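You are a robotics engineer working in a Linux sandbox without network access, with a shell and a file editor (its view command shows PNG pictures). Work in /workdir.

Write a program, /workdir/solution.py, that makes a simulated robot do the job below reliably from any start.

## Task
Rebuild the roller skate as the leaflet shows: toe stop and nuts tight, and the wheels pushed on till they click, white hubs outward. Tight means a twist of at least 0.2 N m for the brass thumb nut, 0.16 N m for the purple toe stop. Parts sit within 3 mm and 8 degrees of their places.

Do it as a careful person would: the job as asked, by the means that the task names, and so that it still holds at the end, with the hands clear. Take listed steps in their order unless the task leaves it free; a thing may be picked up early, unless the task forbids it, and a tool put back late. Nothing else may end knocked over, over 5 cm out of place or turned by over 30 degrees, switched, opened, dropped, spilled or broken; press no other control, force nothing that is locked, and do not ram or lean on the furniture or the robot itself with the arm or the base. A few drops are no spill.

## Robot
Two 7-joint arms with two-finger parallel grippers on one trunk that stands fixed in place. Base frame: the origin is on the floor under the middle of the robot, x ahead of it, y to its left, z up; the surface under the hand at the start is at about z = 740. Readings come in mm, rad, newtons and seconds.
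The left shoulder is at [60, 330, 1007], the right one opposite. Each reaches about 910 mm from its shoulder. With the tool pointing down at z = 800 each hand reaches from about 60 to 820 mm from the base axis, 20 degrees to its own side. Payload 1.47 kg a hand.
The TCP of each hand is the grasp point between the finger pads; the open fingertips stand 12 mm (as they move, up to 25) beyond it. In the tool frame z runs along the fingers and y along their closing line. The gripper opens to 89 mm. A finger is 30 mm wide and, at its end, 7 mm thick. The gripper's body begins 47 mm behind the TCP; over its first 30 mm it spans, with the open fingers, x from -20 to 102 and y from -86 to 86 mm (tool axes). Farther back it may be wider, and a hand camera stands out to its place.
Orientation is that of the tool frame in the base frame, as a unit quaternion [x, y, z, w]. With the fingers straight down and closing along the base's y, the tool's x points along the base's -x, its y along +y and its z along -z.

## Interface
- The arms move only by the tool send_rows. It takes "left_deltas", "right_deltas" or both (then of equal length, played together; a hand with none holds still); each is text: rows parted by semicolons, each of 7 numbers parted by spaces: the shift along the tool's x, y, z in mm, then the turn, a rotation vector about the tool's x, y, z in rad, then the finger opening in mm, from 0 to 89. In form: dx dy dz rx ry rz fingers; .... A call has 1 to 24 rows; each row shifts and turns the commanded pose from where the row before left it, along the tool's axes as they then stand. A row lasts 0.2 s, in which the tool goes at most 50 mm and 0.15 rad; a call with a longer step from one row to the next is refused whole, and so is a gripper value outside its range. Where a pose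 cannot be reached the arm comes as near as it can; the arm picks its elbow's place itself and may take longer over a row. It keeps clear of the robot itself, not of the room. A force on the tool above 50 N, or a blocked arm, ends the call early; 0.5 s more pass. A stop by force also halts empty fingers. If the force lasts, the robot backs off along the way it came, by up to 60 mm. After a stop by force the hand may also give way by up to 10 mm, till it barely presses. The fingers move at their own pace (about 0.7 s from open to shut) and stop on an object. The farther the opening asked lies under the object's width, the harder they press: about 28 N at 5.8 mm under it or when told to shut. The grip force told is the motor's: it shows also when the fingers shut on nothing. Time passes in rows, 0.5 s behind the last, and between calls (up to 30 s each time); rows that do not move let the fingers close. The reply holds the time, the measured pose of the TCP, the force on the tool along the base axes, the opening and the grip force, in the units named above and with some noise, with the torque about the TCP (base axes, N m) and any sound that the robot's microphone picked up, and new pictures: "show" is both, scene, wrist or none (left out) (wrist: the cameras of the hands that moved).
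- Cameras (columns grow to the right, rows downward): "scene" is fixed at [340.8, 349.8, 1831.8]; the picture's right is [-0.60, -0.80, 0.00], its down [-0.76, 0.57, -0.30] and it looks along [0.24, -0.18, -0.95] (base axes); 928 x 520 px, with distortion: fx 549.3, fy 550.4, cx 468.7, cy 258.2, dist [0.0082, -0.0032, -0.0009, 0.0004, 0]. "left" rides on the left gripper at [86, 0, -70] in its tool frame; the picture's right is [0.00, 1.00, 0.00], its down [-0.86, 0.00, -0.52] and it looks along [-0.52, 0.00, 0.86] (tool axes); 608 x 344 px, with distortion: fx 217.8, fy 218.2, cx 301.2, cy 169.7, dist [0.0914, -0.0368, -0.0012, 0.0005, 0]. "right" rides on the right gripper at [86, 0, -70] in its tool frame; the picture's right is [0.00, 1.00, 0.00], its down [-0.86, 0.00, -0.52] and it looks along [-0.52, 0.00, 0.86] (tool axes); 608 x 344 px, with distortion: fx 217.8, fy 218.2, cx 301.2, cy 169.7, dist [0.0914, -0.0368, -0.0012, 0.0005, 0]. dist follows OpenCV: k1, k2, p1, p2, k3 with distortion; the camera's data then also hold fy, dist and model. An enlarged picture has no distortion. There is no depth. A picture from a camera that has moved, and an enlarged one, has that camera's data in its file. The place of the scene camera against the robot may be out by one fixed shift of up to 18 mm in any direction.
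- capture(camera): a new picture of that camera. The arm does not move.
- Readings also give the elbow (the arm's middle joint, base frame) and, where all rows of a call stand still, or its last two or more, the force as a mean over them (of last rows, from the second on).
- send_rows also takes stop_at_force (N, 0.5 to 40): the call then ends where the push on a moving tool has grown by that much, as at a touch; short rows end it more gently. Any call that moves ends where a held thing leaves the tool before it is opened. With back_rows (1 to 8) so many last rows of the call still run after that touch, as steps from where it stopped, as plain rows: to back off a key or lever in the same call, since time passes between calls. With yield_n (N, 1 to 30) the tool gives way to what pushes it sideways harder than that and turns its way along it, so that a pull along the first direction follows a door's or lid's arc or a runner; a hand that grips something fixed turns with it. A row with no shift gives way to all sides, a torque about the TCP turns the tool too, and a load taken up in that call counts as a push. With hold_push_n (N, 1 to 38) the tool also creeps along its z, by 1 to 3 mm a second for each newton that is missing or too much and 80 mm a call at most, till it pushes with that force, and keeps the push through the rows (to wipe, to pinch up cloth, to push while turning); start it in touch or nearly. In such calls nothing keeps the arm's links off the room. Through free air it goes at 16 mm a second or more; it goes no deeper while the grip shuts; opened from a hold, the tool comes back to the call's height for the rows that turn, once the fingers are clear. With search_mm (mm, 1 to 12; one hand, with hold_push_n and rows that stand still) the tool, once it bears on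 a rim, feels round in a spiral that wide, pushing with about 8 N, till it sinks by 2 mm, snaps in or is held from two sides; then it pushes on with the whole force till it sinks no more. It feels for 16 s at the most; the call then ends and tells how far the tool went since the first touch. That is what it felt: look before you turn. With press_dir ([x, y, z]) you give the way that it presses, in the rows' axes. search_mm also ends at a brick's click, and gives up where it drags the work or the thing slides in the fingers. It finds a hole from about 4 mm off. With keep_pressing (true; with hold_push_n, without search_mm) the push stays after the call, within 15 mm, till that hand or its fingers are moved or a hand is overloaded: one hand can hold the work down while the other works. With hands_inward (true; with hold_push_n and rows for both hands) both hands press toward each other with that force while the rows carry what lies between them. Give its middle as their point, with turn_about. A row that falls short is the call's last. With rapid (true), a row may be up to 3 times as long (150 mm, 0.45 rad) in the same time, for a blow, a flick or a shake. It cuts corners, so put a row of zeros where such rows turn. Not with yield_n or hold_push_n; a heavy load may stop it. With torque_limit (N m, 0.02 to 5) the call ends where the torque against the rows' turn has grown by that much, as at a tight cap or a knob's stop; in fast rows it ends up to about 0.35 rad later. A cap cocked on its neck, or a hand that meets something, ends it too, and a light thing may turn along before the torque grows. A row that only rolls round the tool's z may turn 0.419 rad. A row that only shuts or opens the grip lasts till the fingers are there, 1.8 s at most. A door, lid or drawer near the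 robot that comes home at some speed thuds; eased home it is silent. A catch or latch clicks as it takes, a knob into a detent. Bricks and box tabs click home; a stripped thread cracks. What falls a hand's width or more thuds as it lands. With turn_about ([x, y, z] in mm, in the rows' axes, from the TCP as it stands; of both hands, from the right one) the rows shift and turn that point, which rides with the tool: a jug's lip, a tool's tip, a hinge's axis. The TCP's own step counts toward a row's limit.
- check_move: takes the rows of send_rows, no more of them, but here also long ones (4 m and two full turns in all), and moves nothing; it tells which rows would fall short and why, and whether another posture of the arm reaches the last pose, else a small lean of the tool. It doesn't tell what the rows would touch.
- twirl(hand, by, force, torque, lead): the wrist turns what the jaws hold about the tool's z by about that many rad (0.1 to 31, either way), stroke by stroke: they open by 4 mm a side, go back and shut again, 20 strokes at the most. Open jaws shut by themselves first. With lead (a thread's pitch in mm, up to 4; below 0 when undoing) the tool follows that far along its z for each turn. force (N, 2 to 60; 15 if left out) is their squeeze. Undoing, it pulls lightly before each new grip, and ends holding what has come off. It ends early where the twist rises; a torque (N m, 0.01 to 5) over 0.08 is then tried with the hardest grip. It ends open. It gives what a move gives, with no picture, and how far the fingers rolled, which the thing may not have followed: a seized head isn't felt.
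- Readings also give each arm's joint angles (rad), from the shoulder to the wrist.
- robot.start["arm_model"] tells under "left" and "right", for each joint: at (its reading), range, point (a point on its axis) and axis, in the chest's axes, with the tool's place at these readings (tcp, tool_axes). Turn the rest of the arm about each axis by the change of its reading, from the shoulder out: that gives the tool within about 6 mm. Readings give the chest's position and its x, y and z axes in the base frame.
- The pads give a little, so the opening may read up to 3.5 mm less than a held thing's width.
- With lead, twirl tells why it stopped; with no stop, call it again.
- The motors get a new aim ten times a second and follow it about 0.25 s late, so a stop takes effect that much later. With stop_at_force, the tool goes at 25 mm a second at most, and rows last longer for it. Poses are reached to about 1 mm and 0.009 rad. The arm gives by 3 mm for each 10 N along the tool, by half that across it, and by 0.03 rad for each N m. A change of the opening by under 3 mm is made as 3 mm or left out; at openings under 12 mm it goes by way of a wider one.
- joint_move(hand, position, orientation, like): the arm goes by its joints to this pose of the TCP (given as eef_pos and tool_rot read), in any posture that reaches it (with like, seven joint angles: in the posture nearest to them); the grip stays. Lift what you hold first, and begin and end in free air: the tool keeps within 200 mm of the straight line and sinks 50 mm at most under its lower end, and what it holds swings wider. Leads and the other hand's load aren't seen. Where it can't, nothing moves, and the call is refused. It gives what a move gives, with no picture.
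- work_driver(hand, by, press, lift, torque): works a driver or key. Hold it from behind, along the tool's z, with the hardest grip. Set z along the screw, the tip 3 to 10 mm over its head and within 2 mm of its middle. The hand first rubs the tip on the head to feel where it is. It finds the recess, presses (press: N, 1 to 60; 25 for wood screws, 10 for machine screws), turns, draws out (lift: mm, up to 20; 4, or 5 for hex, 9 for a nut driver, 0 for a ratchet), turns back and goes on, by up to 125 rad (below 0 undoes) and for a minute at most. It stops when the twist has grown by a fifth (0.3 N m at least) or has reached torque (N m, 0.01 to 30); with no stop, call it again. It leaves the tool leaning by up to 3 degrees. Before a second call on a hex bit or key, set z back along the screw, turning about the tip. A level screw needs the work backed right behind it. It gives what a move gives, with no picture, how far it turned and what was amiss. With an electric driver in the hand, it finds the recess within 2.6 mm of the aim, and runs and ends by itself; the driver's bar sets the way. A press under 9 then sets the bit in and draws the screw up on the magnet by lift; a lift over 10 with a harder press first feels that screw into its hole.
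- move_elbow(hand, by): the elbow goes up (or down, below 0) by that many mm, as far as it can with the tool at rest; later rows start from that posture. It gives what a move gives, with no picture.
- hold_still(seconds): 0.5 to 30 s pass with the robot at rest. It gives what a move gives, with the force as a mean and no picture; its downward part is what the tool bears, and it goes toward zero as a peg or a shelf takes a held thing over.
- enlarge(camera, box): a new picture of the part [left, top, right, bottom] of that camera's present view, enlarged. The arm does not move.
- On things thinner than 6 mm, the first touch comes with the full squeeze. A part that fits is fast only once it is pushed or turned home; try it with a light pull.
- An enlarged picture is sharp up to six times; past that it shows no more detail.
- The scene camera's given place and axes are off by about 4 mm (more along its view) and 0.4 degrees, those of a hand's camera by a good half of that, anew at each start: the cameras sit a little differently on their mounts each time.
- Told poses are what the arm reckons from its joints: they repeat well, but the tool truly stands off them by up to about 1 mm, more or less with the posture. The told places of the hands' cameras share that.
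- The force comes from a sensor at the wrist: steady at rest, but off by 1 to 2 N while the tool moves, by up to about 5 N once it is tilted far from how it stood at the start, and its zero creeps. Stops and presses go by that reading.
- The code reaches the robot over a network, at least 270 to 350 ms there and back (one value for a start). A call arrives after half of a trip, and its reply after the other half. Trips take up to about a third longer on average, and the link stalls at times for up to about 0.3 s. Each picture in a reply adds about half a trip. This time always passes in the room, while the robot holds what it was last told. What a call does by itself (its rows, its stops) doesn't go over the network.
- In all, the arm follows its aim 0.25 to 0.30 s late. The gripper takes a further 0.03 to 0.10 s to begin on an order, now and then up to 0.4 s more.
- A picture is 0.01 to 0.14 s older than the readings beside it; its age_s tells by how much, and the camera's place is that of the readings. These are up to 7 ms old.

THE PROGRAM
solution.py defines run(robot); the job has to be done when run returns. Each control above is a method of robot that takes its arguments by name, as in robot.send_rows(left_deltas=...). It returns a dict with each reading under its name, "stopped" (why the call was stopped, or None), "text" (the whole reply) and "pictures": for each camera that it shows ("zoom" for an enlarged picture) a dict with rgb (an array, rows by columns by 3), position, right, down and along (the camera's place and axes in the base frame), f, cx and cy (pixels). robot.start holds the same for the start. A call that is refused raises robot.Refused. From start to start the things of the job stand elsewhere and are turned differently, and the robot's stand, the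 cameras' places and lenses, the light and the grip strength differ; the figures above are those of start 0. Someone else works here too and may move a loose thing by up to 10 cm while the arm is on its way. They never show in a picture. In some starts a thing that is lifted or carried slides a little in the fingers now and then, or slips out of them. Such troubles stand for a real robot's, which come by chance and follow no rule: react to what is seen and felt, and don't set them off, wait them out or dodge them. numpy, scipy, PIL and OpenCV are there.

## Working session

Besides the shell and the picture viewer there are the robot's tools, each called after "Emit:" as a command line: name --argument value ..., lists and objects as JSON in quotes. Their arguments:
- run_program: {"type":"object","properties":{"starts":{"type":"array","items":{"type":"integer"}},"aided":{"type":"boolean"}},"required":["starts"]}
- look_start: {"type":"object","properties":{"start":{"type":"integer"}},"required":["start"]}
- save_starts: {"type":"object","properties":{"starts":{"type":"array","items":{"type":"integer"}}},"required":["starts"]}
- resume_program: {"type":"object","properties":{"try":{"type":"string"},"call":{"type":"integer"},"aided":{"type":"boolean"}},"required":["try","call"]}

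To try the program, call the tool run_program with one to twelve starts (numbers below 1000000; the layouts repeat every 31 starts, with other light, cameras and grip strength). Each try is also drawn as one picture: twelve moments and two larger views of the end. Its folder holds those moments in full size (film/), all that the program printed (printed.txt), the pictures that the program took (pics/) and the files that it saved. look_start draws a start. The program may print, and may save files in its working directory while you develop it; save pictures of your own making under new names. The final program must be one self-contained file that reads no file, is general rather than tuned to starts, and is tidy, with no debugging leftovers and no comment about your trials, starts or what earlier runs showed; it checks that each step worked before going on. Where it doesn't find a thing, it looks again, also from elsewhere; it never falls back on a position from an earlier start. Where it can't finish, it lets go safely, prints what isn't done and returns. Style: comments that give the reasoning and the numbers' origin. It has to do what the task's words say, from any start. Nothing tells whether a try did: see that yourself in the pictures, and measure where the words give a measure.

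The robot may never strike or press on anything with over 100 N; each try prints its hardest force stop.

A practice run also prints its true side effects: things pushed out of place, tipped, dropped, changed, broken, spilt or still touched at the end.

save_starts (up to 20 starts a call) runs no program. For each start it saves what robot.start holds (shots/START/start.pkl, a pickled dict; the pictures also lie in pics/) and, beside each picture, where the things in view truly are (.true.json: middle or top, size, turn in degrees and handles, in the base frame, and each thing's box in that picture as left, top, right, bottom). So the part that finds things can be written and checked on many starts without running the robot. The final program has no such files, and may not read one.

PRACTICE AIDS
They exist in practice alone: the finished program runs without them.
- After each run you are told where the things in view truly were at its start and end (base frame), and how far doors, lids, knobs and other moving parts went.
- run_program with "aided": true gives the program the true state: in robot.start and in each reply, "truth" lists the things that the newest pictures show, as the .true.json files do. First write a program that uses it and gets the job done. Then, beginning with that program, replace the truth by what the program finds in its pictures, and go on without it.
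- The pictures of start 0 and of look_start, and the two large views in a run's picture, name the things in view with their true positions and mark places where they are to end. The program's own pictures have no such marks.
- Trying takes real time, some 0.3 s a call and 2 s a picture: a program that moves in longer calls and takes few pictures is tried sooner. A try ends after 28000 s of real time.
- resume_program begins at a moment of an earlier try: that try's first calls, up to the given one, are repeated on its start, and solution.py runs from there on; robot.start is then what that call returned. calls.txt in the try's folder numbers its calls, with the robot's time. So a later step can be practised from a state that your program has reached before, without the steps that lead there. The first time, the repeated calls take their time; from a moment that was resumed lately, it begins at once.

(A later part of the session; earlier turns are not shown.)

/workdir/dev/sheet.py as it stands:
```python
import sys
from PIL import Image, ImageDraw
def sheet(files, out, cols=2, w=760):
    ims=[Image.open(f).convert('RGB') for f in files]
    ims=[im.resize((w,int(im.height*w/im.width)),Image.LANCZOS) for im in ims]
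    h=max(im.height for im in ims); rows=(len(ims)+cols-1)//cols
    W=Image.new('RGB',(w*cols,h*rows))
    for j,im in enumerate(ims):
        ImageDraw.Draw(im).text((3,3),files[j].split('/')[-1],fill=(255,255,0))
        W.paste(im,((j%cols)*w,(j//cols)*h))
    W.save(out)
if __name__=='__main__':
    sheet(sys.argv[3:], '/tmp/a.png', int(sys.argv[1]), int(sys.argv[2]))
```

```bash
cd /workdir/dev; cat models.py arm.py
```

```text
# ---------------------------------------------------------------- the kit
# Sizes are those of the kit's parts, measured with the hand cameras.

TABLE_Z = 740.0     # the task's height of the top; every grip and fit measures its own heights
PLATE_HEIGHT = 160.0
BOARD_THICKNESS = 10.0

# Skate frame: the middle of the plate's top between the kingpins, x toward the heel, z up.
KINGPIN_X = {'front': -42.0, 'rear': 42.0}
SEAT_TOP, KINGPIN_TOP = 8.0, 58.0
STUD_X, BOSS_TOP, STUD_TOP = -111.0, 14.0, 26.0


def skate_shape():
    solids = [box((-121, 103), (-19.6, 19.6), (-3, 0)),
              post(10.7, 0, BOSS_TOP - 0.4, STUD_X), post(4, BOSS_TOP, STUD_TOP - 1.3, STUD_X),
              post(3, BOSS_TOP, STUD_TOP, STUD_X, drawn=False),
              # sole, boot and stand matter only as things to keep clear of
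              box((-130, 122), (-46, 46), (-75, -4), False), box((-30, 122), (-46, 46), (-160, -75), False)]
    circles = [(STUD_X, 0, STUD_TOP, 3.0)]
    for x in KINGPIN_X.values():
        cup = x + math.copysign(36, x)
        solids += [post(12.2, 0, SEAT_TOP - 0.5, x), post(4.55, SEAT_TOP, 46, x),
                   post(4.87, 46, KINGPIN_TOP - 1.3, x), post(4, 46, KINGPIN_TOP, x, drawn=False),
                   post(8, 0, 13.8, cup)]
        circles += [(x, 0, KINGPIN_TOP, 4.0), (cup, 0, 13.8, 5.7)]
    return Shape(solids, circles)


SKATE = skate_shape()


class Kind:
    """One sort of part. `width` is what the fingers span; `face` is a radius on which its colour shows."""

    def __init__(self, name, shape, width, height, colour, face):
        self.name, self.shape, self.width, self.height = name, shape, width, height
        self.colour, self.face = colour, face


def ring(name, radius, hole, height, colour):
    shape = Shape([post(radius, -height / 2, height / 2)], [(0, 0, s * height / 2, hole) for s in (-1, 1)])
    return Kind(name, shape, 2 * radius, height, colour, (radius + hole) / 2)


# Round parts have their origin in the middle and z along the hole: up on the skate, or outward for a wheel.
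WASHER = ring('steel washer', 13.3, 5.2, 5.0, 'steel')
ORANGE = ring('orange cushion', 12.2, 5.25, 12.0, 'orange')
BLUE = ring('blue cushion', 12.25, 5.25, 11.0, 'blue')
NUT = ring('brass thumb nut', 13.0, 5.0, 11.0, 'brass')
TOE_STOP = Kind('toe stop', Shape([post(19, -4.4, 11.7), post(16, 0, 14.8, drawn=False),
                                   post(10, -15, 0, drawn=False)], [(0, 0, 14.8, 16)]),
                38.0, 30.0, 'purple', 12.0)
WHEEL = Kind('wheel', Shape([post(26.9, -13, 13), post(25.3, -14.9, 14.9, drawn=False)],
                            [(0, 0, z, r) for z in (-14.9, 14.9) for r in (25.3, 16.7)] + [(0, 0, -14.9, 5.7)]),
             54.0, 30.0, 'pink', 21.0)

# Truck frame: the middle of its ring, x toward the pivot, y along the axle.
AXLE_X, AXLE_Z, TUBE_END, AXLE_END = 24.0, 12.0, 36.0, 64.0
WHEEL_SEAT = 36.5
TRUCK = Kind('truck', Shape([post(14.65, -3, 3),
                             rod(6.85, (AXLE_X, -TUBE_END, AXLE_Z), (AXLE_X, TUBE_END, AXLE_Z)),
                             rod(3.9, (AXLE_X, -AXLE_END, AXLE_Z), (AXLE_X, AXLE_END, AXLE_Z)),
                             box((22, 41), (-11, 11), (-2, 14), False), box((13, 24), (-8, 8), (-3, 4), False),
                             post(4, -28, 0, 36, drawn=False)], [(0, 0, s, 5.5) for s in (-3, 3)]),
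             14.0, 6.0, 'steel', 10.0)


def board_layout(side):
    """The parts on a board and the board itself, from its top under the blue cushion, x away from the wheels.

    side: +1 where the nut lies toward +y, -1 for the mirror image. Washers and the truck stand on raised pegs.
    """
    parts = [(kind, pose((0, side * y, z))) for kind, y, z in
             ((WASHER, -110, 10.5), (ORANGE, -55, 6), (BLUE, 0, 5.5), (WASHER, 55, 10.5), (NUT, 113, 5.5))]
    parts.append((TRUCK, pose((-117, side * 68, 28))))
    parts += [(WHEEL, pose((-105, side * y, 30), frame(side * Y))) for y in (-113, -45)]
    solids = [box((-148, 38.5), (side * -143, side * 153), (-BOARD_THICKNESS, 0)),
              post(10, 0, 25, -117, side * 68, drawn=False)]
    return parts, Shape(solids)


# ---------------------------------------------------------------- the hand
# Tool frame. The figures are the task's, with the outline filled in from pictures of the hand.

OPEN = 89.0


def fingertip(gap):
    """How far the fingertips stand beyond the TCP: they swing on 55 mm links, from 12 mm (open) to 25."""
    return math.sqrt(55 ** 2 - (gap / 2 - 9) ** 2) - 30


def finger_solids(gap, pad=0.0):
    g, tip = gap / 2, fingertip(gap)
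    return [box((-half - pad, half + pad), (s * (g + y0 - pad), s * (g + y1 + pad)), (tip + z0, tip + z1 + pad))
            for s in (-1, 1) for half, y0, y1, z0, z1 in
            ((15, 0, 7.5, -38, 0), (15, 5, 14, -42, -12), (12, 2, 25, -57, -36), (10, 10, 52, -100, -52))]


HAND_BODY = [box((-20, 20), (-45, 45), (-77, -47)), box((-32, 32), (-50, 50), (-135, -77)),
             post(44, -290, -135), box((-62, -30), (-18, 18), (-118, -72)),
             box((72, 103), (-15, 15), (-98, -64)), rod(7, (30, 0, -120), (86, 0, -80))]


def pads_shape(gap):
    """The fingertips as the hand's own camera sees them: a rubber pad on a plate."""
    g, tip = gap / 2, fingertip(gap)
    return Shape([box((-15, 15), (s * (g + y0), s * (g + y1)), (tip - 70, tip + z1))
                  for s in (-1, 1) for y0, y1, z1 in ((0, 2, -1.0), (2.2, 7.6, -0.15))])


def skin(solids, step):
    """Points spread over the surfaces of solids, their edges included."""
    points = []
    for s in solids:
        axes = [np.linspace(-h, h, max(2, math.ceil(2 * h / step) + 1)) for h in s.half]
        grid = np.stack(np.meshgrid(*axes), -1).reshape(-1, 3)
        grid = grid[(np.abs(grid) > s.half - 1e-6).any(1)]
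        if s.is_round:  # squeeze the square section into a round one
            grid[:, :2] = unit(grid[:, :2]) * np.abs(grid[:, :2]).max(1, keepdims=True)
        points.append(apply(s.T, grid))
    return np.concatenate(points)


# ---------------------------------------------------------------- finding things

# Hue from and to (degrees), saturation from and to, brightness from and to.
COLOURS = {'pink': (325, 363, 0.45, 1, 0.15, 1), 'purple': (268, 322, 0.3, 1, 0.1, 1),
           'blue': (195, 250, 0.3, 1, 0.1, 1), 'orange': (12, 30, 0.7, 1, 0.25, 1),
           'brass': (31, 62, 0.72, 1, 0.1, 1), 'steel': (0, 360, 0, 0.52, 0.15, 1),
           'wood': (26, 46, 0.4, 0.85, 0.2, 1), 'table': (110, 190, 0.12, 1, 0.1, 1),
           'sole': (-15, 29, 0.22, 0.7, 0.08, 0.5)}


def has_colour(rgb, name):
    hsv = cv2.cvtColor(np.atleast_2d(rgb).reshape(1, -1, 3).astype(np.float32) / 255, cv2.COLOR_RGB2HSV)
    h, s, v = hsv[0].T
    h0, h1, s0, s1, v0, v1 = COLOURS[name]
    return (((h - h0) % 360 <= h1 - h0) & (s >= s0) & (s <= s1) & (v >= v0) & (v <= v1)).reshape(np.shape(rgb)[:-1])


def colours_at(view, points):
    """The picture's colours where these points are; black outside it."""
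    uv = view.project(points).astype(np.float32)
    flat = uv.reshape(-1, uv.shape[-2], 2) if uv.ndim > 2 else uv[None]
    return cv2.remap(view.rgb, flat[..., 0], flat[..., 1], cv2.INTER_LINEAR).reshape(uv.shape[:-1] + (3,))


def blobs(view, colour, z, least, most):
    """Patches of a colour whose area at the height z lies between the two (mm²): their middles at that height."""
    mask = cv2.morphologyEx(has_colour(view.rgb, colour).astype(np.uint8), cv2.MORPH_CLOSE, np.ones((3, 3)))
    _, _, stats, middles = cv2.connectedComponentsWithStats(mask)
    found = [(stat[cv2.CC_STAT_AREA], view.on_level(uv, z)) for stat, uv in zip(stats[1:], middles[1:]) if stat[4] > 4]
    found = [(area * view.pixel_size(p) ** 2, p) for area, p in found if np.hypot(*p[:2]) < 1150]
    return [p for area, p in sorted(found, key=lambda f: -f[0]) if least < area < most]


def spot_skate(view):
    """The best match for a steel strip on a brown sole, as (score, pose); toe and heel may be swapped."""
    cell, z = 3.0, TABLE_Z + PLATE_HEIGHT
    xs, ys = np.arange(-50, 1100, cell), np.arange(-1050, 1050, cell)
    level = colours_at(view, np.stack(np.broadcast_arrays(xs[:, None], ys, z), -1))
    sole = has_colour(level, 'sole').astype(np.float32)
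    steel = has_colour(level, 'steel').astype(np.float32)
    u = np.arange(-44, 45) * cell
    best = (0.0, None)
    for yaw in np.radians(np.arange(0, 180, 5)):
        along = np.abs(u[:, None] * math.cos(yaw) + u * math.sin(yaw))
        across = u * math.cos(yaw) - u[:, None] * math.sin(yaw)

        def share(image, mask):
            return cv2.filter2D(image, -1, (mask / mask.sum()).astype(np.float32))
        flanks = [share(sole, (along < 90) & (np.abs(across - s * 28) < 6)) for s in (-1, 1)]
        strip = (along < 108) & (np.abs(across) < 15)
        ends = share(sole, (np.abs(along - 118) < 7) & (np.abs(across) < 22))
        score = np.sqrt(np.maximum(flanks[0] * flanks[1], 0)) * share(steel * (1 - sole), strip) * (0.7 + 0.3 * ends)
        _, top, _, (j, i) = cv2.minMaxLoc(score)
        if top > best[0]:
            best = (top, pose((xs[i], ys[j], z), spin(yaw * Z)))
    return best


def spot_boards(view):
    """Boards in a picture as (score, pose, side): from each blue patch, the turn that puts the rest in place."""
    z = TABLE_Z + BOARD_THICKNESS
    yaws = np.radians(np.arange(0, 360, 2))
    turns = Rotation.from_rotvec(yaws[:, None] * Z).as_matrix()
    patch = np.array([(x, y, 0) for x in (-8, 0, 8) for y in (-8, 0, 8)])
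    signs = [('pink', 0.25, patch + (-105, -113, 35)), ('pink', 0.25, patch + (-105, -45, 35)),
             ('orange', 0.25, patch + (0, -55, 12)),
             ('wood', 0.25, np.array([(x, y, 0) for x in (-45, 28) for y in (-125, -60, 20, 85, 140)]))]
    found = []
    for blue in blobs(view, 'blue', z + BLUE.height, 150, 900)[:8]:
        origin = np.r_[blue[:2], z]
        for side in (-1, 1):
            score = sum(weight * has_colour(colours_at(view, origin + (points * (1, side, 1)) @ turns.transpose(0, 2, 1)),
                                            colour).mean(1) for colour, weight, points in signs)
            score = sum(np.roll(score, k) for k in range(-2, 3)) / 5
            found.append((float(score.max()), pose(origin, turns[score.argmax()]), side))
    return sorted((f for f in found if f[0] > 0.55), key=lambda f: -f[0])


# ---------------------------------------------------------------- the arms

class Trouble(Exception):
    """A step that did not work out."""


class Chain:
    """An arm's joints as robot.start gives them. It works on whole stacks of postures at once."""

    def __init__(self, start, name):
        model = start['arm_model'][name]
        chest = pose(start['chest position'], np.transpose(start['chest axes']))
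        self.rest = np.array(model['at'])
        self.low, self.high = np.transpose(model['range'])
        self.points = apply(chest, model['point'])
        self.axes = unit(np.array(model['axis']) @ chest[:3, :3].T)
        self.tool = chest @ pose(model['tcp'], spin(rotvec_of(np.transpose(model['tool_axes']))))
        self.shoulder = self.points[0]
        self.length = np.linalg.norm(self.points[[3, 4]] - self.points[[1, 3]], axis=1).sum()

    def forward(self, q):
        """The tool's poses, and each joint's point and axis."""
        T, points, axes = np.tile(np.eye(4), (len(q), 1, 1)), [], []
        for point, axis, angles in zip(self.points, self.axes, (q - self.rest).T):
            points.append(T[:, :3, :3] @ point + T[:, :3, 3])
            axes.append(T[:, :3, :3] @ axis)
            link = np.tile(np.eye(4), (len(q), 1, 1))
            link[:, :3, :3] = Rotation.from_rotvec(angles[:, None] * axis).as_matrix()
            link[:, :3, 3] = point - link[:, :3, :3] @ point
            T = T @ link
        return T @ self.tool, np.stack(points, 1), np.stack(axes, 1)

    def solve(self, targets):
        """Elbow-up postures for these tool poses, and by how many mm each misses."""
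        out = targets[:, :3, 3] - 200 * targets[:, :3, 2] - self.shoulder
        q = np.tile([0, 0.2, 0, 1.6, 0, 1.0, 0], (len(targets), 1))
        q[:, 0] = np.arctan2(out[:, 1], out[:, 0]) * np.sign(self.axes[0, 2])
        T, _, axes = self.forward(q)
        between = T[:, :3, :3].transpose(0, 2, 1) @ targets[:, :3, :3]
        roll = np.arctan2(between[:, 1, 0] - between[:, 0, 1], between[:, 0, 0] + between[:, 1, 1])
        q[:, 6] = roll * np.sign(axes[0, 6] @ T[0, :3, 2])
        for pull in np.r_[np.full(22, 0.15), np.zeros(8)]:
            T, points, axes = self.forward(q)
            error = np.c_[(targets[:, :3, 3] - T[:, :3, 3]) / 300,
                          rotvec_of(targets[:, :3, :3] @ T[:, :3, :3].transpose(0, 2, 1))]
            Jt = np.concatenate([np.cross(axes, T[:, None, :3, 3] - points) / 300, axes], 2)
            J = Jt.transpose(0, 2, 1)
            untwist = -pull * q * (0, 0, 1, 0, 1, 0, 0)  # the spare freedom keeps upper arm and forearm untwisted
            rest = error[..., None] - J @ untwist[..., None]
            step = untwist + (Jt @ np.linalg.solve(J @ Jt + 2e-3 * np.eye(6), rest))[..., 0]
            step *= np.minimum(1, 0.4 / np.maximum(np.abs(step).max(1, keepdims=True), 1e-9))
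            q = np.clip(q + step, self.low, self.high)
        return q, 300 * np.linalg.norm(error, axis=1)


class Arm:
    """One arm with its gripper and camera. T is the measured pose of the tool, `aim` the commanded one."""

    def __init__(self, robot, name):
        self.robot, self.name = robot, name
        self.chain = Chain(robot.start, name)
        self.read(robot.start)
        self.aim, self.opening = self.T, OPEN
        self.lens = robot.start['pictures'][name]
        self.mount = inverse(self.T) @ camera_of(self.lens)

    def read(self, reply):
        own = {key[len(self.name) + 1:]: value for key, value in reply.items() if key.startswith(self.name)}
        self.T = pose(own['eef_pos'], Rotation.from_quat(own['tool_rot']).as_matrix())
        self.joints, self.gap = np.array(own['joint angles']), own['finger_gap']
        self.force, self.torque = np.array(own['wrist_force']), np.array(own['torque'])
        self.stopped, self.text = reply['stopped'], reply['text']
        trace(self, reply)  #D

    def send(self, rows, **options):
        text = '; '.join(' '.join(f'{n:.4f}' for n in (*row, self.opening)) for row in rows)
        self.read(self.robot.send_rows(**{f'{self.name}_deltas': text}, **options))

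    def move(self, *poses, step=40.0, turn=0.13, rest=True, **options):
        """Commands the tool through these poses in straight lines; returns why it stopped early, if it did."""
        rows, aim = [], self.aim
        for first, last in zip((aim,) + poses, poses):
            shift, rotvec = last[:3, 3] - first[:3, 3], rotvec_of(last[:3, :3] @ first[:3, :3].T)
            n = max(1, math.ceil(max(np.linalg.norm(shift) / step, np.linalg.norm(rotvec) / turn)))
            for k in range(1, n + 1):
                row = inverse(aim) @ pose(first[:3, 3] + shift * k / n, spin(rotvec * k / n) @ first[:3, :3])
                # The robot rounds rows to 0.1 mm; rounding here lets the next row make up for it.
                rows.append(np.r_[row[:3, 3].round(1), rotvec_of(row[:3, :3]).round(4)])
                aim = aim @ pose(rows[-1][:3], spin(rows[-1][3:]))
        if rest and (np.linalg.norm(rows[-1][:3]) > 12 or np.linalg.norm(rows[-1][3:]) > 0.15):
            rows += [np.zeros(6)] * 2  # after a fast row the arm needs 0.9 s to come to rest
        for first in range(0, len(rows), 24):
            self.send(rows[first:first + 24], **options)
            if self.stopped:
                break
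        self.aim = self.T if self.stopped else aim
        return self.stopped

    def steer(self, T, **options):
        """Like move, but makes up for how far the joints now hang behind the command."""
        return self.move(pose(T[:3, 3] + self.aim[:3, 3] - self.T[:3, 3],
                              T[:3, :3] @ self.T[:3, :3].T @ self.aim[:3, :3]), **options)

    def swing(self, T):
        """Goes by the joints, which also untwists the arm."""
        like = self.chain.solve(T[None])[0][0]
        self.read(self.robot.joint_move(hand=self.name, position=T[:3, 3].tolist(), like=like.tolist(),
                                        orientation=Rotation.from_matrix(T[:3, :3]).as_quat().tolist()))
        self.aim = self.T if self.stopped else T

    def fingers(self, opening):
        self.opening = opening
        self.send([np.zeros(6)])

    def view_from(self, T, picture=None):
        """The hand's camera with the tool at T; without a picture it serves to tell what would be seen."""
        return View(picture or self.lens, T @ self.mount, [s.moved(T) for s in finger_solids(self.gap, 0.8)])

    def look(self, points=None):
        """A new picture of the hand's camera, enlarged so as just to hold these points if any are given."""
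        if points is None:
            return self.view_from(self.T, self.robot.capture(camera=self.name)['pictures'][self.name])
        return self.view_from(self.T, enlarged(self.robot, self.name, self.view_from(self.T), points))

    def find_camera(self):
        """The camera sits a few mm off its told place; its own fingertips, which are known, show by how much."""
        self.fingers(44)
        shape, tip = pads_shape(self.gap), fingertip(self.gap)
        view = self.look(apply(self.T, [(x, y, tip + z) for x in (-19, 19) for y in (-35, 35) for z in (-20, 5)]))
        view.screens, along = [], view.axes[2]
        starts = [search(shape, shifted(self.T, depth * along), view, 7, across=along)[0][1] for depth in range(-6, 7, 3)]
        score, T = best_fit(shape, starts, view, (3, 3, 3, FIXED, FIXED, FIXED), reach=10)
        print('calib', self.name, round(score, 2), (self.T[:3, 3] - T[:3, 3]) @ self.T[:3, :3]); save_fit('pads', view, [(shape, T)])  #D
        if score > 0.35:
            self.mount = inverse(T) @ self.T @ self.mount
        return score > 0.35


def enlarged(robot, camera, view, points):
    uv = view.project(points)
    low, high = uv.min(0), uv.max(0)
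    half = view.size / 2 * np.clip(((high - low) / view.size).max(), 1 / 6, 1)  # sharp up to six times
    middle = np.clip((low + high) / 2, half, view.size - half)
    corners = np.r_[middle - half, middle + half]
    return robot.enlarge(camera=camera, box=[int(n) for n in corners])['pictures']['zoom']


def around(point, radius):
    """The corners of an octahedron: enough to frame a ball in a picture."""
    return point + radius * np.r_[np.eye(3), -np.eye(3)]
```

```bash
cd /workdir/dev; cat plan.py job.py
```

```text
# ---------------------------------------------------------------- grips and places

def tilted(azimuth, tilt):
    """Fingers down, then leaning by `tilt` toward the camera's side, which lies along `azimuth`."""
    return spin(azimuth * Z) @ np.diag([1.0, -1, -1]) @ spin(tilt * Y)


def rim_grips(kind, low):
    """Grips across a part that lies flat, with the fingers' lowest corner `low` mm over its underside.

    A grip is (cost, the tool's pose in the part's frame). Leaning gives the reach that the far kingpin
    needs, and at about 40 degrees the camera looks straight down on the part.
    """
    grips = []
    for tilt in range(0, 51, 10):
        R = tilted(0, rad(tilt))
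        corner = np.array([tilt / 7.5 - 6, 0, low - kind.height / 2])
        grips.append((((tilt - 38) / 25) ** 2, pose(corner - R @ (-15, 0, fingertip(kind.width)), R)))
    return grips


def tread_grips():
    """Across the tread from the white side, so that the push runs through the middle of the pads."""
    return [(((tilt - 55) / 40) ** 2, pose(-4 * R[:, 2], R))
            for tilt in (45, 55, 65, 77, 90) for R in [tilted(0, -rad(tilt))]]


def tube_grips():
    """On either end of the truck's tube, beside its block, where the fingers pass the kingpin and its ring."""
    grips = []
    for end, lean, roll in itertools.product((-1, 1), range(-10, 31, 10), range(-40, 41, 10)):
        R = spin(rad(roll) * Y) @ tilted(-end * math.pi / 2, rad(lean))
        at = np.array([AXLE_X, end * (28.5 + abs(lean) / 10), AXLE_Z])
        grips.append((((lean - 10) / 30) ** 2 + (roll / 35) ** 2, pose(at - (fingertip(TRUCK.width) - 7) * R[:, 2], R)))
    return grips


# A washer stands free on its peg and overhangs its seat, so the fingers may reach below it. The others
# lie on the board and come to lie on something wider. The toe stop's rubber begins 10 mm up.
GRIPS = {WASHER: rim_grips(WASHER, -2.5), ORANGE: rim_grips(ORANGE, 2.7), BLUE: rim_grips(BLUE, 2.7),
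         NUT: rim_grips(NUT, 2.7), TOE_STOP: rim_grips(TOE_STOP, 11), WHEEL: tread_grips(), TRUCK: tube_grips()}
TURN_STEP = rad(10)
TURNS = [pose(R=spin(k * TURN_STEP * Z)) for k in range(36)]
TIGHT = {NUT: 0.2, TOE_STOP: 0.16}  # N m, from the task
SPREAD = 20.0   # how much wider than a part the fingers come at it
LET_GO = 11.0   # and how much wider they leave it, where there is less room


def turns_of(kind):
    """The turns about its own axis that leave a part as it was."""
    return TURNS[:1] if kind is TRUCK else TURNS


class Part:
    def __init__(self, kind, T):
        self.kind, self.T, self.slot = kind, T, None

    def solids(self):
        return self.kind.shape.placed(self.T)


class Slot:
    """A part's place on its `host` (the skate, or the truck in another slot), and the pin it slides onto.

    T is the seated part's pose on the host; it comes in along its own z and meets the pin `entry` mm before.
    """

    def __init__(self, name, kind, T, entry, host=None):
        self.name, self.kind, self.T, self.entry, self.host = f'{name} {kind.name}'.strip(), kind, T, entry, host
        self.part = None
        radius, flat = {TOE_STOP: (4.0, 3.0), WHEEL: (3.9, 3.0)}.get(kind, (4.87, 4.0))
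        end = entry - kind.height / 2
        self.pin = Shape([post(radius, end - 11, end - 1.3), post(flat, end - 2, end, drawn=False)], [(0, 0, end, flat)])
        self.pin_end = np.array([0, 0, end])


def leaflet():
    """The slots in the leaflet's order. Within a step the far one comes first, while the way to it is free."""
    slots = [Slot('', TOE_STOP, pose((STUD_X, 0, BOSS_TOP + TOE_STOP.height / 2)), STUD_TOP - BOSS_TOP)]
    z = SEAT_TOP
    for layer, kind in (('lower ', WASHER), ('', ORANGE), ('', TRUCK), ('', BLUE), ('upper ', WASHER), ('', NUT)):
        for end, yaw in (('rear', 0), ('front', math.pi)):  # both pivots point away from the skate's middle
            slots.append(Slot(layer + end, kind, pose((KINGPIN_X[end], 0, z + kind.height / 2), spin(yaw * Z)),
                              KINGPIN_TOP - z))
        z += kind.height
    for truck in [s for s in slots if s.kind is TRUCK]:
        for side in (1, -1):
            T = pose((AXLE_X, side * (WHEEL_SEAT + WHEEL.height / 2), AXLE_Z), frame(side * Y))
            hand = 'left' if side * truck.T[1, 1] > 0 else 'right'
            slots.append(Slot(f'{truck.name.split()[0]} {hand}', WHEEL, T, AXLE_END - WHEEL_SEAT, truck))
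    return slots


def hand_points(narrow, wide):
    """Points on the hand with its fingers at two openings, and the room that each of them needs.

    Errors are about 1 mm at the fingertips and grow toward the wrist, whose outline is known less well.
    """
    points = np.concatenate([skin(finger_solids(narrow)[::4], 7), skin(finger_solids(wide)[::4], 7),
                             skin(finger_solids(wide), 16), skin(HAND_BODY, 24)])
    return points, 1 + 0.06 * np.maximum(fingertip(wide) - 15 - points[:, 2], 0)


class Planner:
    """Rates tool poses for one arm among the given solids: the lower the better, inf if impossible."""

    def __init__(self, arm, solids, outward):
        self.arm, self.solids, self.outward = arm, solids, outward
        reach = np.array([np.abs(s.T[:3, :3]) @ s.half for s in solids])
        middles = np.array([s.T[:3, 3] for s in solids])
        self.lows, self.highs = middles - reach, middles + reach

    def strain(self, poses):
        """The cost of reaching each pose, and the elbow's and the wrist's place there."""
        chain = self.arm.chain
        q, miss = chain.solve(poses)
        joints = chain.forward(q)[1]
        spare = chain.length - np.linalg.norm(joints[:, 4] - chain.shoulder, axis=1)
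        room = np.minimum(q - chain.low, chain.high - q).min(1)
        cost = (20 / np.maximum(spare, 1)) ** 2 + (0.25 / np.maximum(room, 0.01)) ** 2 + 0.2 * (q[:, [2, 4]] ** 2).sum(1)
        return np.where((miss < 1) & (spare > 8) & (room > 0.12), cost, np.inf), joints[:, 3:5]

    def crowding(self, T, limbs, hand, way):
        """The cost of how near the hand comes to things at T, and on the way there (a list of shifts)."""
        local, needs = hand
        points = apply(T, local)
        # What stands behind the kit (the leaflet, leaning back) is not measured: keep out of there if possible.
        beyond = ((points - T[:3, 3]) @ (self.outward - 0.4 * Z)).max()
        radii, needs = np.r_[np.zeros(len(local)), np.full(5, 65)], np.r_[needs, np.full(5, 12)]
        points, ample = np.r_[points, np.linspace(*limbs, 5)], (radii + 4 * needs)[:, None]
        room = 4.0  # in units of the need; more than this counts as ample
        for shift in way:
            # Only points that come near a solid's bounding box are worth measuring.
            lows, highs = points + shift - ample, points + shift + ample
            for k in np.flatnonzero(((self.lows < highs.max(0)) & (self.highs > lows.min(0))).all(1)):
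                near = np.flatnonzero(lows[:, 2] < self.highs[k, 2])
                near = near[((lows[near] < self.highs[k]) & (highs[near] > self.lows[k])).all(1)]
                if len(near):
                    room = min(room, ((self.solids[k].distance(points[near] + shift) - radii[near]) / needs[near]).min())
                if room <= 1:
                    return np.inf
        return 3 / room ** 2 + max(0, beyond - 35) / 25

    def best(self, poses, hand, way):
        """For each row of poses the cheapest one, as (cost, its index). `way` must be free; its end in reach."""
        flat = poses.reshape(-1, 4, 4)
        costs, limbs = self.strain(flat)
        costs += 0.3 * self.strain(flat + pose(way[-1]) - np.eye(4))[0]
        found = []
        for row, row_costs, row_limbs in zip(poses, costs.reshape(len(poses), -1), limbs.reshape(len(poses), -1, 2, 3)):
            best = (np.inf, 0)
            for k in row_costs.argsort():
                if row_costs[k] + 0.8 >= best[0]:
                    break
                best = min(best, (row_costs[k] + self.crowding(row[k], row_limbs[k], hand, way), k))
            found.append(best)
        return found

    def widest(self, poses, hand, way):
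        """For each row of poses round a thread the longest free arc, as (cost, its first index, its angle)."""
        costs, limbs = self.strain(poses.reshape(-1, 4, 4))
        found = []
        for row, row_costs, row_limbs in zip(poses, costs.reshape(len(poses), -1), limbs.reshape(len(poses), -1, 2, 3)):
            middle = row_costs.argmin()
            ends = []
            for direction in (1, -1):
                n = -1
                while n < 10:  # 100 degrees either way: the last joint then stays well inside its range
                    k = (middle + direction * (n + 1)) % len(row)
                    if row_costs[k] > 3 or self.crowding(row[k], row_limbs[k], hand, way) > 3:
                        break
                    n += 1
                ends.append(n)
            arc = sum(ends) * TURN_STEP
            found.append((8 / arc if arc > 0.8 else np.inf, (middle + ends[0]) % len(row), arc))
        return found


# ---------------------------------------------------------------- the job

Plan = collections.namedtuple('Plan', 'cost arm grip pick place arc')


class Job:
    def __init__(self, robot):
        self.robot = robot
        self.arms = [Arm(robot, 'left'), Arm(robot, 'right')]
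        self.busy = None        # the arm that is over the table
        self.skate = None       # its pose
        self.fixtures = [box((-2000, 2000), (-2000, 2000), (0, TABLE_Z))]
        self.parts = []
        self.slots = leaflet()

    # ------------------------------------------------------------ planning

    def seat(self, slot):
        """The pose of a part that sits in the slot."""
        if slot.host is None:
            return self.skate @ slot.T
        return (slot.host.part.T if slot.host.part else self.seat(slot.host)) @ slot.T

    def over_pins(self):
        return self.skate[2, 3] + KINGPIN_TOP

    def planner(self, arm, without=None, before=None):
        """A planner among all that is known; `before` a slot, the earlier ones count as filled."""
        solids = self.fixtures + SKATE.placed(self.skate)
        solids += [s for part in self.parts if part is not without and part.T is not None for s in part.solids()]
        for slot in self.slots[:self.slots.index(before)] if before else ():
            solids += [] if slot.part else slot.kind.shape.placed(self.seat(slot))
        return Planner(arm, solids, self.skate[:3, 0])

    def picks(self, arm, part):
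        """For each of the part's grips, the cost of taking it so and the part's pose that goes with it."""
        kind = part.kind
        stands = [part.T @ turn for turn in turns_of(kind)]
        poses = np.array([[T @ grip for T in stands] for _, grip in GRIPS[kind]])
        way = [h * Z for h in np.linspace(0, self.over_pins() + 50 - part.T[2, 3], 7)]
        hand = hand_points(kind.width + 6, kind.width + SPREAD)
        return [(cost, stands[k]) for cost, k in self.planner(arm, part).best(poses, hand, way)]

    def places(self, arm, slot):
        """For each grip, the cost of fitting the part so, its turn in the slot, and the arc of a screwing stroke."""
        kind, seat, planner = slot.kind, self.seat(slot), self.planner(arm, before=slot)
        turns = turns_of(kind)
        poses = np.array([[seat @ turn @ grip for turn in turns] for _, grip in GRIPS[kind]])
        hand = hand_points(kind.width + 6, kind.width + LET_GO)
        way = [h * seat[:3, 2] for h in np.linspace(0, slot.entry + 15, 3)]
        if kind in TIGHT:
            return [(cost, turns[k], arc) for cost, k, arc in planner.widest(poses + pose(8 * Z) - np.eye(4), hand, [-8 * Z])]
        if kind is WHEEL:
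            way += [way[-1] + h * Z for h in (30, 65)]
        return [(cost, turns[k], 0.0) for cost, k in planner.best(poses, hand, way)]

    def plans(self, parts, slots):
        """The cheapest plan for each part (rows) and each slot (columns)."""
        picks = {arm: [self.picks(arm, part) for part in parts] for arm in self.arms}
        places = {arm: [self.places(arm, slot) for slot in slots] for arm in self.arms}
        return [[min((Plan(own + pick[0] + place[0], arm, grip, pick[1], *place[1:]) for arm in self.arms
                      for (own, grip), pick, place in zip(GRIPS[part.kind], picks[arm][i], places[arm][j])),
                     key=lambda plan: plan.cost) for j in range(len(slots))] for i, part in enumerate(parts)]

    def choose(self, slot):
        """The part for this slot and its plan, such that the like parts still suit the like slots."""
        parts = [p for p in self.parts if p.kind is slot.kind and not p.slot and p.T is not None]
        slots = [s for s in self.slots if s.kind is slot.kind and not s.part]
        plans = self.plans(parts, slots)
        costs = np.minimum([[plan.cost for plan in row] for row in plans], 1e3).reshape(len(parts), len(slots))
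        costs[:, 0] = 1.01 * costs[:, 0] - 2e3  # the present slot is served first, and with the easier part
        for i, j in zip(*linear_sum_assignment(costs)):
            if j == 0 and plans[i][0].cost < np.inf:
                return parts[i], plans[i][0]
        raise Trouble(f'no {slot.kind.name} is in reach')

    # ------------------------------------------------------------ moving about

    def rise(self, arm):
        """Up to where a joint move, which may sink 50 mm, clears the kingpins; and a little inward, for reach."""
        up = self.over_pins() + 85 - arm.aim[2, 3]
        if up > 3:
            inward = unit((arm.chain.shoulder - arm.aim[:3, 3]) * (1, 1, 0))
            first = shifted(arm.aim, max(up - 45, 0) * Z)
            arm.move(first, shifted(first, min(up, 45) * (Z + 0.6 * inward)), rest=False)

    def park(self, arm, toward):
        """Out of the other arm's way: high, and 45 degrees to its own side of the work."""
        azimuth = bearing(toward - arm.chain.shoulder) + math.copysign(rad(45), arm.chain.shoulder[1])
        at = arm.chain.shoulder + 420 * spin(azimuth * Z)[:, 0]
        arm.swing(pose((at[0], at[1], TABLE_Z + 370), tilted(azimuth, 0.5)))

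    def use(self, arm):
        if self.busy:
            self.rise(self.busy)
            if self.busy is not arm:
                self.park(self.busy, self.skate[:3, 3])
        self.busy = arm

    # ------------------------------------------------------------ one part

    def take(self, part, plan):
        """Picks the part up and returns its pose in the tool's frame."""
        arm, kind = plan.arm, part.kind
        self.use(arm)
        grip = plan.pick @ plan.grip
        arm.swing(shifted(grip, (self.over_pins() + 85 - grip[2, 3]) * Z))
        arm.opening = kind.width + SPREAD
        outline = skin(part.solids(), 10)
        hover = outline[:, 2].max() + 12 - apply(grip, skin(finger_solids(arm.opening), 30))[:, 2].min()
        arm.move(shifted(grip, hover * Z))
        view = arm.look(np.concatenate([outline + 9 * d for d in (X, -X, Y, -Y)]))
        guesses = [T for _, T in search(kind.shape, plan.pick, view, 12, count=2)]
        score, T = best_fit(kind.shape, guesses, view, (3, 3, 1.5, FIXED, FIXED, 0.05 if kind in (TRUCK, WHEEL) else FIXED))
        print('  pick', kind.name, round(score, 2), T[:3, 3], 'off', T[:3, 3] - plan.pick[:3, 3], deg(T @ inverse(plan.pick))); save_fit('pick ' + kind.name, view, [(kind.shape, T)], f'{score:.2f}')  #D
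        if score < 0.3:
            raise Trouble(f'the {kind.name} is not where it was')
        # One picture tells the distance less well than the known support does.
        T = shifted(T, (T[:3, 3] - view.eye) * (plan.pick[2, 3] - T[2, 3]) / (T[2, 3] - view.eye[2]))
        grip = T @ plan.grip
        if arm.move(shifted(grip, (hover - 8) * Z), grip, stop_at_force=5):
            raise Trouble(f'the fingers met something over the {kind.name}')
        arm.fingers(0)
        if abs(arm.gap - kind.width + 1) > 3:
            raise Trouble(f'the fingers closed to {arm.gap} mm on the {kind.name}')
        part.T = None
        return inverse(arm.T) @ T

    def sight_pose(self, arm, slot, held, turn):
        """The tool's pose with the part just off the pin, and shifted aside till the camera sees the pin's end."""
        seat = self.seat(slot)
        near = shifted(seat @ turn, (slot.entry + 12) * seat[:3, 2])
        rim = apply(seat, slot.pin_end + circle(np.zeros(3), np.eye(3), 7, 3)[0])
        forward = unit(np.cross((near @ inverse(held))[:3, 1], seat[:3, 2]))
        for aside in range(0, 37, 3):
            for angle in (0, 0.5, -0.5, 1, -1, 1.57, -1.57, math.pi):
                T = shifted(near, aside * spin(angle * seat[:3, 2]) @ forward)
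                view = arm.view_from(T @ inverse(held))
                if not any(s.hides(view.eye, rim).any() for s in slot.kind.shape.placed(T) + view.screens):
                    return T @ inverse(held)
        return near @ inverse(held)

    def carry(self, arm, kind, held, goal):
        """Straight up off the peg, over the kingpins, and down to the goal."""
        def raised(T):
            lowest = apply(T, np.r_[skin(kind.shape.placed(held), 10), skin(finger_solids(kind.width), 30)])[:, 2].min()
            return shifted(T, max(self.over_pins() + 18 - lowest, 0) * Z)
        start, end = raised(arm.aim), raised(goal)
        # Half way it takes the turn of the joints' half way, so that the last joint never runs into its stop.
        half = arm.chain.forward((arm.joints + arm.chain.solve(end[None])[0]) / 2)[0][0]
        middle = raised(pose((start[:3, 3] + end[:3, 3]) / 2, half[:3, :3]))
        return arm.move(shifted(arm.aim, 5 * Z), shifted(arm.aim, 18 * Z), start, middle, end, goal)

    def sight(self, arm, slot, held):
        """Measures the held part and its pin in one picture, so that the errors of arm and camera cancel."""
        kind, seat, guess = slot.kind, self.seat(slot), arm.T @ held
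        outline = skin(kind.shape.placed(guess), 10)
        view = arm.look(np.concatenate([outline + 5 * d for d in (X, -X, Y, -Y)] + [around(apply(seat, slot.pin_end), 16)]))
        guesses = [guess] + [T for _, T in search(kind.shape, guess, view, 8, across=view.axes[2])]
        score, T = best_fit(kind.shape, guesses, view, (1.5, 0.5, 1.5, 0.004, 0.004, 0.004), axes=arm.T[:3, :3])
        slid = best_fit(kind.shape, guesses, view, (4, 0.5, 4, 0.03, 0.15, 0.03), axes=arm.T[:3, :3], reach=14)
        print('  held', round(score, 2), (inverse(guess) @ T)[:3, 3], deg(inverse(guess) @ T), 'slid', round(slid[0], 2), (inverse(guess) @ slid[1])[:3, 3], deg(inverse(guess) @ slid[1]))  #D
        if slid[0] > score + 0.06:
            score, T = slid
        screens = kind.shape.placed(T) + [s for p in self.parts if p.slot not in (None, slot.host) for s in p.solids()]
        shape, host = (TRUCK.shape, slot.host.part.T) if slot.host else (SKATE, self.skate)
        guesses = [host] + [G for _, G in search(shape, host, view, 4, screens)]
        host_score, host = best_fit(shape, guesses, view, (2, 2, 1.5, 0.002, 0.002, 0.01), screens)
        seat = host @ slot.T
        pin_score, pin = best_fit(slot.pin, [seat], view, (0.7, 0.7, 0.1, FIXED, FIXED, FIXED), screens, reach=6)
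        print('  host', round(host_score, 2), seat[:3, 3] - self.seat(slot)[:3, 3], 'pin', round(pin_score, 2), pin[:3, 3] - seat[:3, 3]); save_fit('sight ' + slot.name, view, [(kind.shape, T), (shape, host, screens), (slot.pin, pin, screens)], f'{score:.2f} {host_score:.2f} {pin_score:.2f}')  #D
        if score < 0.25:
            raise Trouble(f'the {kind.name} is not to be seen in the hand')
        return inverse(arm.T) @ T, pin if pin_score > 0.3 else seat

    def slide_on(self, arm, slot, held, seat):
        """Moves the part onto its pin till it meets something; returns how far it then is from its seat."""
        def at(height):
            return shifted(seat, height * seat[:3, 2]) @ inverse(held)

        def height():
            return (inverse(seat) @ arm.T @ held)[2, 3]
        arm.move(at(slot.entry + 9), step=11)
        arm.move(at(slot.entry + 4))
        print('  over', (inverse(seat) @ arm.T @ held)[:3, 3] - (slot.entry + 4) * Z)  #D
        lag = (arm.aim - arm.T)[:3, 3] * 0.7
        for force in (4, 8):
            # Slowly where it may meet the pin's end or the seat: a stop comes 0.25 s late.
            way = [h for h in np.r_[slot.entry + np.arange(2.5, -7, -1.5), np.arange(5, -5, -1.5)] if h < height() - 0.5]
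            way = [h for k, h in enumerate(way) if h < min(way[:k], default=np.inf)]
            if not way or not arm.move(*[shifted(at(h), lag) for h in way], step=5, stop_at_force=force):
                break
            print('  touch at', (inverse(seat) @ arm.T @ held)[:3, 3])  #D
            if height() < 3 or height() > slot.entry - 2 or slot.kind in TIGHT or slot.kind is WHEEL:
                break
        return height()

    def screw(self, arm, slot, held, seat, arc):
        """Clockwise strokes about the pin till the twist is there."""
        kind, axis = slot.kind, seat[:3, 3]
        n = math.ceil(arc / 0.13)
        start, sunk = arm.aim, 0.0
        for stroke in range(int(8 * 2 * math.pi / arc)):
            def at(angle, sunk):
                return shifted(turned(start, -angle * Z, axis), -sunk * Z)
            press = 1.0 if stroke == 0 else 0.0
            stopped = arm.move(*[at(a, sunk + press + PITCH * a / (2 * math.pi)) for a in np.linspace(0, arc, n + 1)[1:]],
                               turn=0.14, torque_limit=TIGHT[kind] + 0.03)
            print('  stroke', stroke, (inverse(seat) @ arm.T @ held)[:3, 3], 'aim-T', arm.aim[:3, 3] - arm.T[:3, 3], 'twist', twist(arm, axis))  #D
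            if stopped:
                break
            sunk += PITCH * arc / (2 * math.pi)
            arm.fingers(kind.width + LET_GO)
            arm.move(*[at(a, sunk) for a in np.linspace(arc, 0, math.ceil(arc / 0.28) + 1)[1:]], turn=0.3, rapid=True)
            arm.fingers(0)
        arm.send([np.zeros(6)] * 3)
        print('  final twist', twist(arm, axis))  #D

    def push_home(self, arm, slot, held, seat):
        for k in range(12):
            arm.move(shifted(arm.aim, -1.5 * seat[:3, 2]))
            print('  push', (inverse(seat) @ arm.T @ held)[:3, 3], arm.force @ seat[:3, :3])  #D
            if 'click' in arm.text or arm.force @ seat[:3, 2] > 38:
                break
        for k in range(2):
            arm.move(shifted(arm.aim, -1.5 * seat[:3, 2]))
            print('  push+', (inverse(seat) @ arm.T @ held)[:3, 3], arm.force @ seat[:3, :3])  #D
        arm.move(shifted(arm.aim, 0.25 * (arm.force @ seat[:3, 2]) * seat[:3, 2]))

    def leave(self, arm, slot, part, seat):
        """Lets go, draws back and checks in a picture that the part sits in its place."""
        kind = slot.kind
        arm.fingers(kind.width + LET_GO)
        arm.move(shifted(arm.aim, (35 if kind is WHEEL else 30) * seat[:3, 2]), step=11)
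        view = arm.look(np.concatenate([skin(kind.shape.placed(seat), 10) + 5 * d for d in (X, -X, Y, -Y)]))
        screens = [s for p in self.parts if p.slot for s in p.solids()] + SKATE.placed(self.skate)
        guesses = [seat] + [T for _, T in search(kind.shape, seat, view, 5, screens)]
        score, T = best_fit(kind.shape, guesses, view, (2, 2, 2, 0.03, 0.03, 0.03), screens)
        print('  seated', round(score, 2), (inverse(seat) @ T)[:3, 3], deg(inverse(seat) @ T)); save_fit('seated ' + slot.name, view, [(kind.shape, T, screens)], f'{score:.2f}')  #D
        part.T, part.slot, slot.part = T if kind is TRUCK else seat, slot, part

    def fill(self, slot):
        part, plan = self.choose(slot)
        arm = plan.arm
        print(f'== {slot.name}: {arm.name} cost {plan.cost:.2f} from {part.T[:3, 3]} z {(plan.pick @ plan.grip)[:3, 2]} -> {(self.seat(slot) @ plan.place @ plan.grip)[:3, 2]} arc {math.degrees(plan.arc):.0f}')  #D
        held = self.take(part, plan)
        self.carry(arm, slot.kind, held, self.sight_pose(arm, slot, held, plan.place))
        held, seat = self.sight(arm, slot, held)
        seat = seat @ plan.place
        height = self.slide_on(arm, slot, held, seat)
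        print('  height', height)  #D
        if height > slot.entry - 1.5:
            raise Trouble(f'the {slot.kind.name} did not go on')
        if slot.kind in TIGHT:
            self.screw(arm, slot, held, seat, plan.arc)
        elif slot.kind is WHEEL:
            self.push_home(arm, slot, held, seat)
        self.leave(arm, slot, part, seat)


PITCH = 1.75


def twist(arm, axis):
    """The torque on the tool about the upright line through `axis` (N m)."""
    return arm.torque[2] + np.cross(arm.T[:3, 3] - axis, arm.force)[2] / 1000
```

```bash
cd /workdir/dev; cat dbg.py stub.py harness.py e7.py; ls ../runs ../runs/011_start0
```

```text
import pickle, os, time as _time
np.set_printoptions(precision=2, suppress=True, linewidth=200)
TRACE = [True]
_n = [0]
_seen = set()
def trace(arm, reply):
    if not TRACE[0] or not hasattr(arm, 'aim'): return
    import inspect
    names = [f.function for f in inspect.stack(0)[2:6]]
    names = [n for n in names if n not in ('send', 'run', '<module>')][:3]
    extra = [l for l in reply['text'].split('\n') if not l.startswith(('left_', 'right_', 'time', 'chest', 'left joints allow', 'right joints allow'))]
    print(f"{reply['time']:.1f} {arm.name[0]} {'<'.join(names)} p{arm.T[:3,3].round(1)} F{arm.force} M{arm.torque} g{arm.gap} q{' '.join('%.1f' % v for v in arm.joints)}", *extra)
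def save_fit(name, view, items, note=''):
    im = view.rgb.copy()
    for it in items:
        _, uv, n = view.outline(it[0], it[1], it[2] if len(it) > 2 else (), spacing=6)
        for u in uv[view.inside(uv)]:
            cv2.circle(im, tuple(int(round(a * 16)) for a in u), 14, (0, 255, 0), -1, cv2.LINE_AA, 4)
    cv2.putText(im, note, (4, im.shape[0] - 6), 0, 0.45, (255, 255, 0), 1, cv2.LINE_AA)
    _n[0] += 1
    cv2.imwrite(f'f{_n[0]:03d}_{name}.jpg'.replace(' ', '_'), im[..., ::-1], [cv2.IMWRITE_JPEG_QUALITY, 88])
def deg(R): return np.degrees(rotvec_of(R[:3, :3]))

def stub_survey(job, start):
    import json, glob
    L = {}
    for f in glob.glob(f'/workdir/shots/{start}/pics/*.true.json'):
        for t in json.load(open(f))['things']: L[(t['name'], tuple(t['centre']))] = t
    job.skate = pose((717.6, 109.4, 900.3)) if start != 19 else pose((580, -425, 900.3), spin(rad(-43) * Z))
    nuts = [np.array(k[1]) for k in L if k[0] == 'brass thumb nut']; blues = [np.array(k[1]) for k in L if k[0] == 'blue cushion']
    for b in blues:
        n = min(nuts, key=lambda n: np.linalg.norm(n - b)); side = 1 if (inverse(job.skate) @ np.r_[b, 1])[1] > 0 else -1
        T = pose((b[0], b[1], 750), spin((bearing(n - b) - side * math.pi / 2) * Z))
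        parts, shape = board_layout(side)
        job.fixtures += shape.placed(T); job.parts += [Part(k, T @ P) for k, P in parts]
    job.parts.append(Part(TOE_STOP, pose((528, -20, 755)) if start != 19 else pose((380, -400, 755))))

class Counting:
    def __init__(self, robot, start, n): self._r, self.start, self.n = robot, start, n
    def __getattr__(self, name):
        f = getattr(self._r, name)
        if name == 'Refused': return f
        def call(**kw):
            self.n += 1
            return f(**kw)
        return call
KINDS = {k.name: k for k in (WASHER, ORANGE, BLUE, NUT, TOE_STOP, WHEEL, TRUCK)}
def checkpoint(job):
    st = dict(n=job.robot.n, start=job.robot.start, skate=job.skate, fixtures=[(s.T, s.half, s.is_round) for s in job.fixtures],
              parts=[(p.kind.name, p.T, job.slots.index(p.slot) if p.slot else None) for p in job.parts],
              arms=[(a.aim, a.mount, a.opening) for a in job.arms], busy=job.arms.index(job.busy) if job.busy else None)
    pickle.dump(st, open(f'ck{job.robot.n}.pkl', 'wb')); print('CHECKPOINT', job.robot.n)
def restore(robot, file):
    st = pickle.load(open(file, 'rb'))
    job = Job(Counting(robot, st['start'], st['n']))
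    job.skate = st['skate']; job.fixtures = [Solid(*f) for f in st['fixtures']]
    for name, T, k in st['parts']:
        p = Part(KINDS[name], T); job.parts.append(p)
        if k is not None: p.slot = job.slots[k]; p.slot.part = p
    for a, s in zip(job.arms, st['arms']):
        a.aim, a.mount, a.opening = s
        a.send([np.zeros(6)])
    job.busy = None if st['busy'] is None else job.arms[st['busy']]
    return job

def run(robot):
    if RESUME:
        job = restore(robot, RESUME)
    else:
        job = Job(Counting(robot, robot.start, 0))
        stub_survey(job, 0)
        for arm in job.arms:
            job.park(arm, job.skate[:3, 3]); arm.find_camera()
    for slot in job.slots[1:]:
        if not slot.part:
            checkpoint(job)
            job.fill(slot)
    checkpoint(job)
    job.use(None)
../runs:
002_start1
003_start0
004_start0
005_start0
006_start0
007_start0
008_start0
009_start0
010_start0
011_start0

../runs/011_start0:
calls.txt
ck6.pkl
f001_pads.jpg
f002_pads.jpg
f003_pick_steel_washer.jpg
f004_sight_lower_rear_steel_washer.jpg
film
film.png
pics
printed.txt
solution.py
```

```bash
cd /workdir; cat runs/011_start0/printed.txt | cut -c1-260; python3 dev/sheet.py 2 900 runs/011_start0/f00*.jpg
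```

```text
4.0 l swing<park p[ 436.4  516.9 1109.7] F[0.2 0.  0.1] M[0.01 0.02 0.01] g88.8 q-0.5 -0.6 -0.0 2.3 0.0 0.9 -0.0
5.5 l fingers<find_camera p[ 436.3  516.8 1110. ] F[0.  0.1 0.3] M[-0.02  0.02  0.  ] g44.0 q-0.5 -0.6 -0.0 2.3 0.0 0.9 0.0
calib left 0.51 [-0.83  1.15 -1.84]
10.7 r swing<park p[ 471.3 -411.9 1110.1] F[-0.4 -0.4  0.5] M[ 0.04  0.   -0.01] g88.8 q-0.2 -0.6 0.0 2.3 -0.0 0.9 0.0
12.3 r fingers<find_camera p[ 471.6 -411.6 1110.1] F[-0.4 -0.3  0.4] M[ 0.04  0.   -0.01] g44.4 q-0.2 -0.6 0.0 2.3 -0.0 0.9 0.0
calib right 0.59 [-0.35 -1.07  3.7 ]
CHECKPOINT 6
== lower rear steel washer: left cost 1.18 from [684.05 505.97 760.5 ] z [ 0.49  0.1  -0.87] -> [ 0.47 -0.17 -0.87] arc 0
16.4 l swing<take<fill p[ 683.   505.4 1042.5] F[0.  0.2 0.4] M[-0.03  0.03 -0.02] g44.0 q-0.3 0.2 0.1 1.8 0.0 0.6 -0.1
19.1 l move<take<fill p[682.3 505.6 802.4] F[0.1 0.2 0.2] M[-0.02  0.03 -0.01] g46.8 q-0.3 0.6 0.1 2.0 0.1 0.1 -0.1
  pick steel washer 0.64 [684.8  505.87 761.16] off [ 0.75 -0.1   0.66] [-0.  0.  0.]
21.7 l move<take<fill p[683.1 504.8 784. ] F[ 0.  -0.1  0.2] M[0.   0.02 0.  ] g46.8 q-0.3 0.6 0.1 2.0 0.1 0.0 -0.1
23.2 l fingers<take<fill p[683.2 505.  784.6] F[-0.1  0.   0.4] M[-0.01  0.02  0.  ] g26.4 q-0.3 0.6 0.1 2.0 0.1 0.0 -0.1
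28.0 l move<carry<fill p[738.3 115.2 997.1] F[ 0.2 -0.1  0.2] M[ 0.01  0.05 -0.01] g26.4 q0.1 0.5 0.2 1.5 -0.1 0.6 0.0
  held 0.73 [-0.73 -0.44 -0.13] [0.02 0.08 0.  ] slid 0.75 [-0.82 -0.44 -0.44] [ 0.29  1.78 -0.  ]
  host 0.67 [ 1.18 -0.98  1.63] pin 0.63 [ 0.01 -0.03  0.01]
30.4 l move<slide_on<fill p[760.  108.6 995.8] F[0.1 0.2 0.1] M[-0.02  0.04 -0.02] g26.4 q0.1 0.6 0.2 1.4 -0.1 0.7 0.0
31.5 l move<slide_on<fill p[759.9 108.7 990.3] F[0.3 0.3 0.2] M[-0.03  0.06 -0.02] g26.4 q0.1 0.6 0.2 1.4 -0.1 0.6 0.0
  over [-0.01  0.04 -0.37]
33.9 l move<slide_on<fill p[759.8 108.8 985.7] F[0.2 0.8 0.5] M[-0.02  0.07 -0.04] g26.4 q0.1 0.6 0.2 1.4 -0.1 0.6 0.0 stopped in row 7 (left hand): the force on the tool changed by as much as was asked; the commanded pose now lies on the row's line, as far al
  touch at [-0.19  0.08 49.03]
  height 49.02826252646399
Traceback (most recent call last):
  File "solution.py", line 1211, in run
    job.fill(slot)
    ~~~~~~~~^^^^^^
  File "solution.py", line 1119, in fill
    raise Trouble(f'the {slot.kind.name} did not go on')
<run_path>.Trouble: the steel washer did not go on
```

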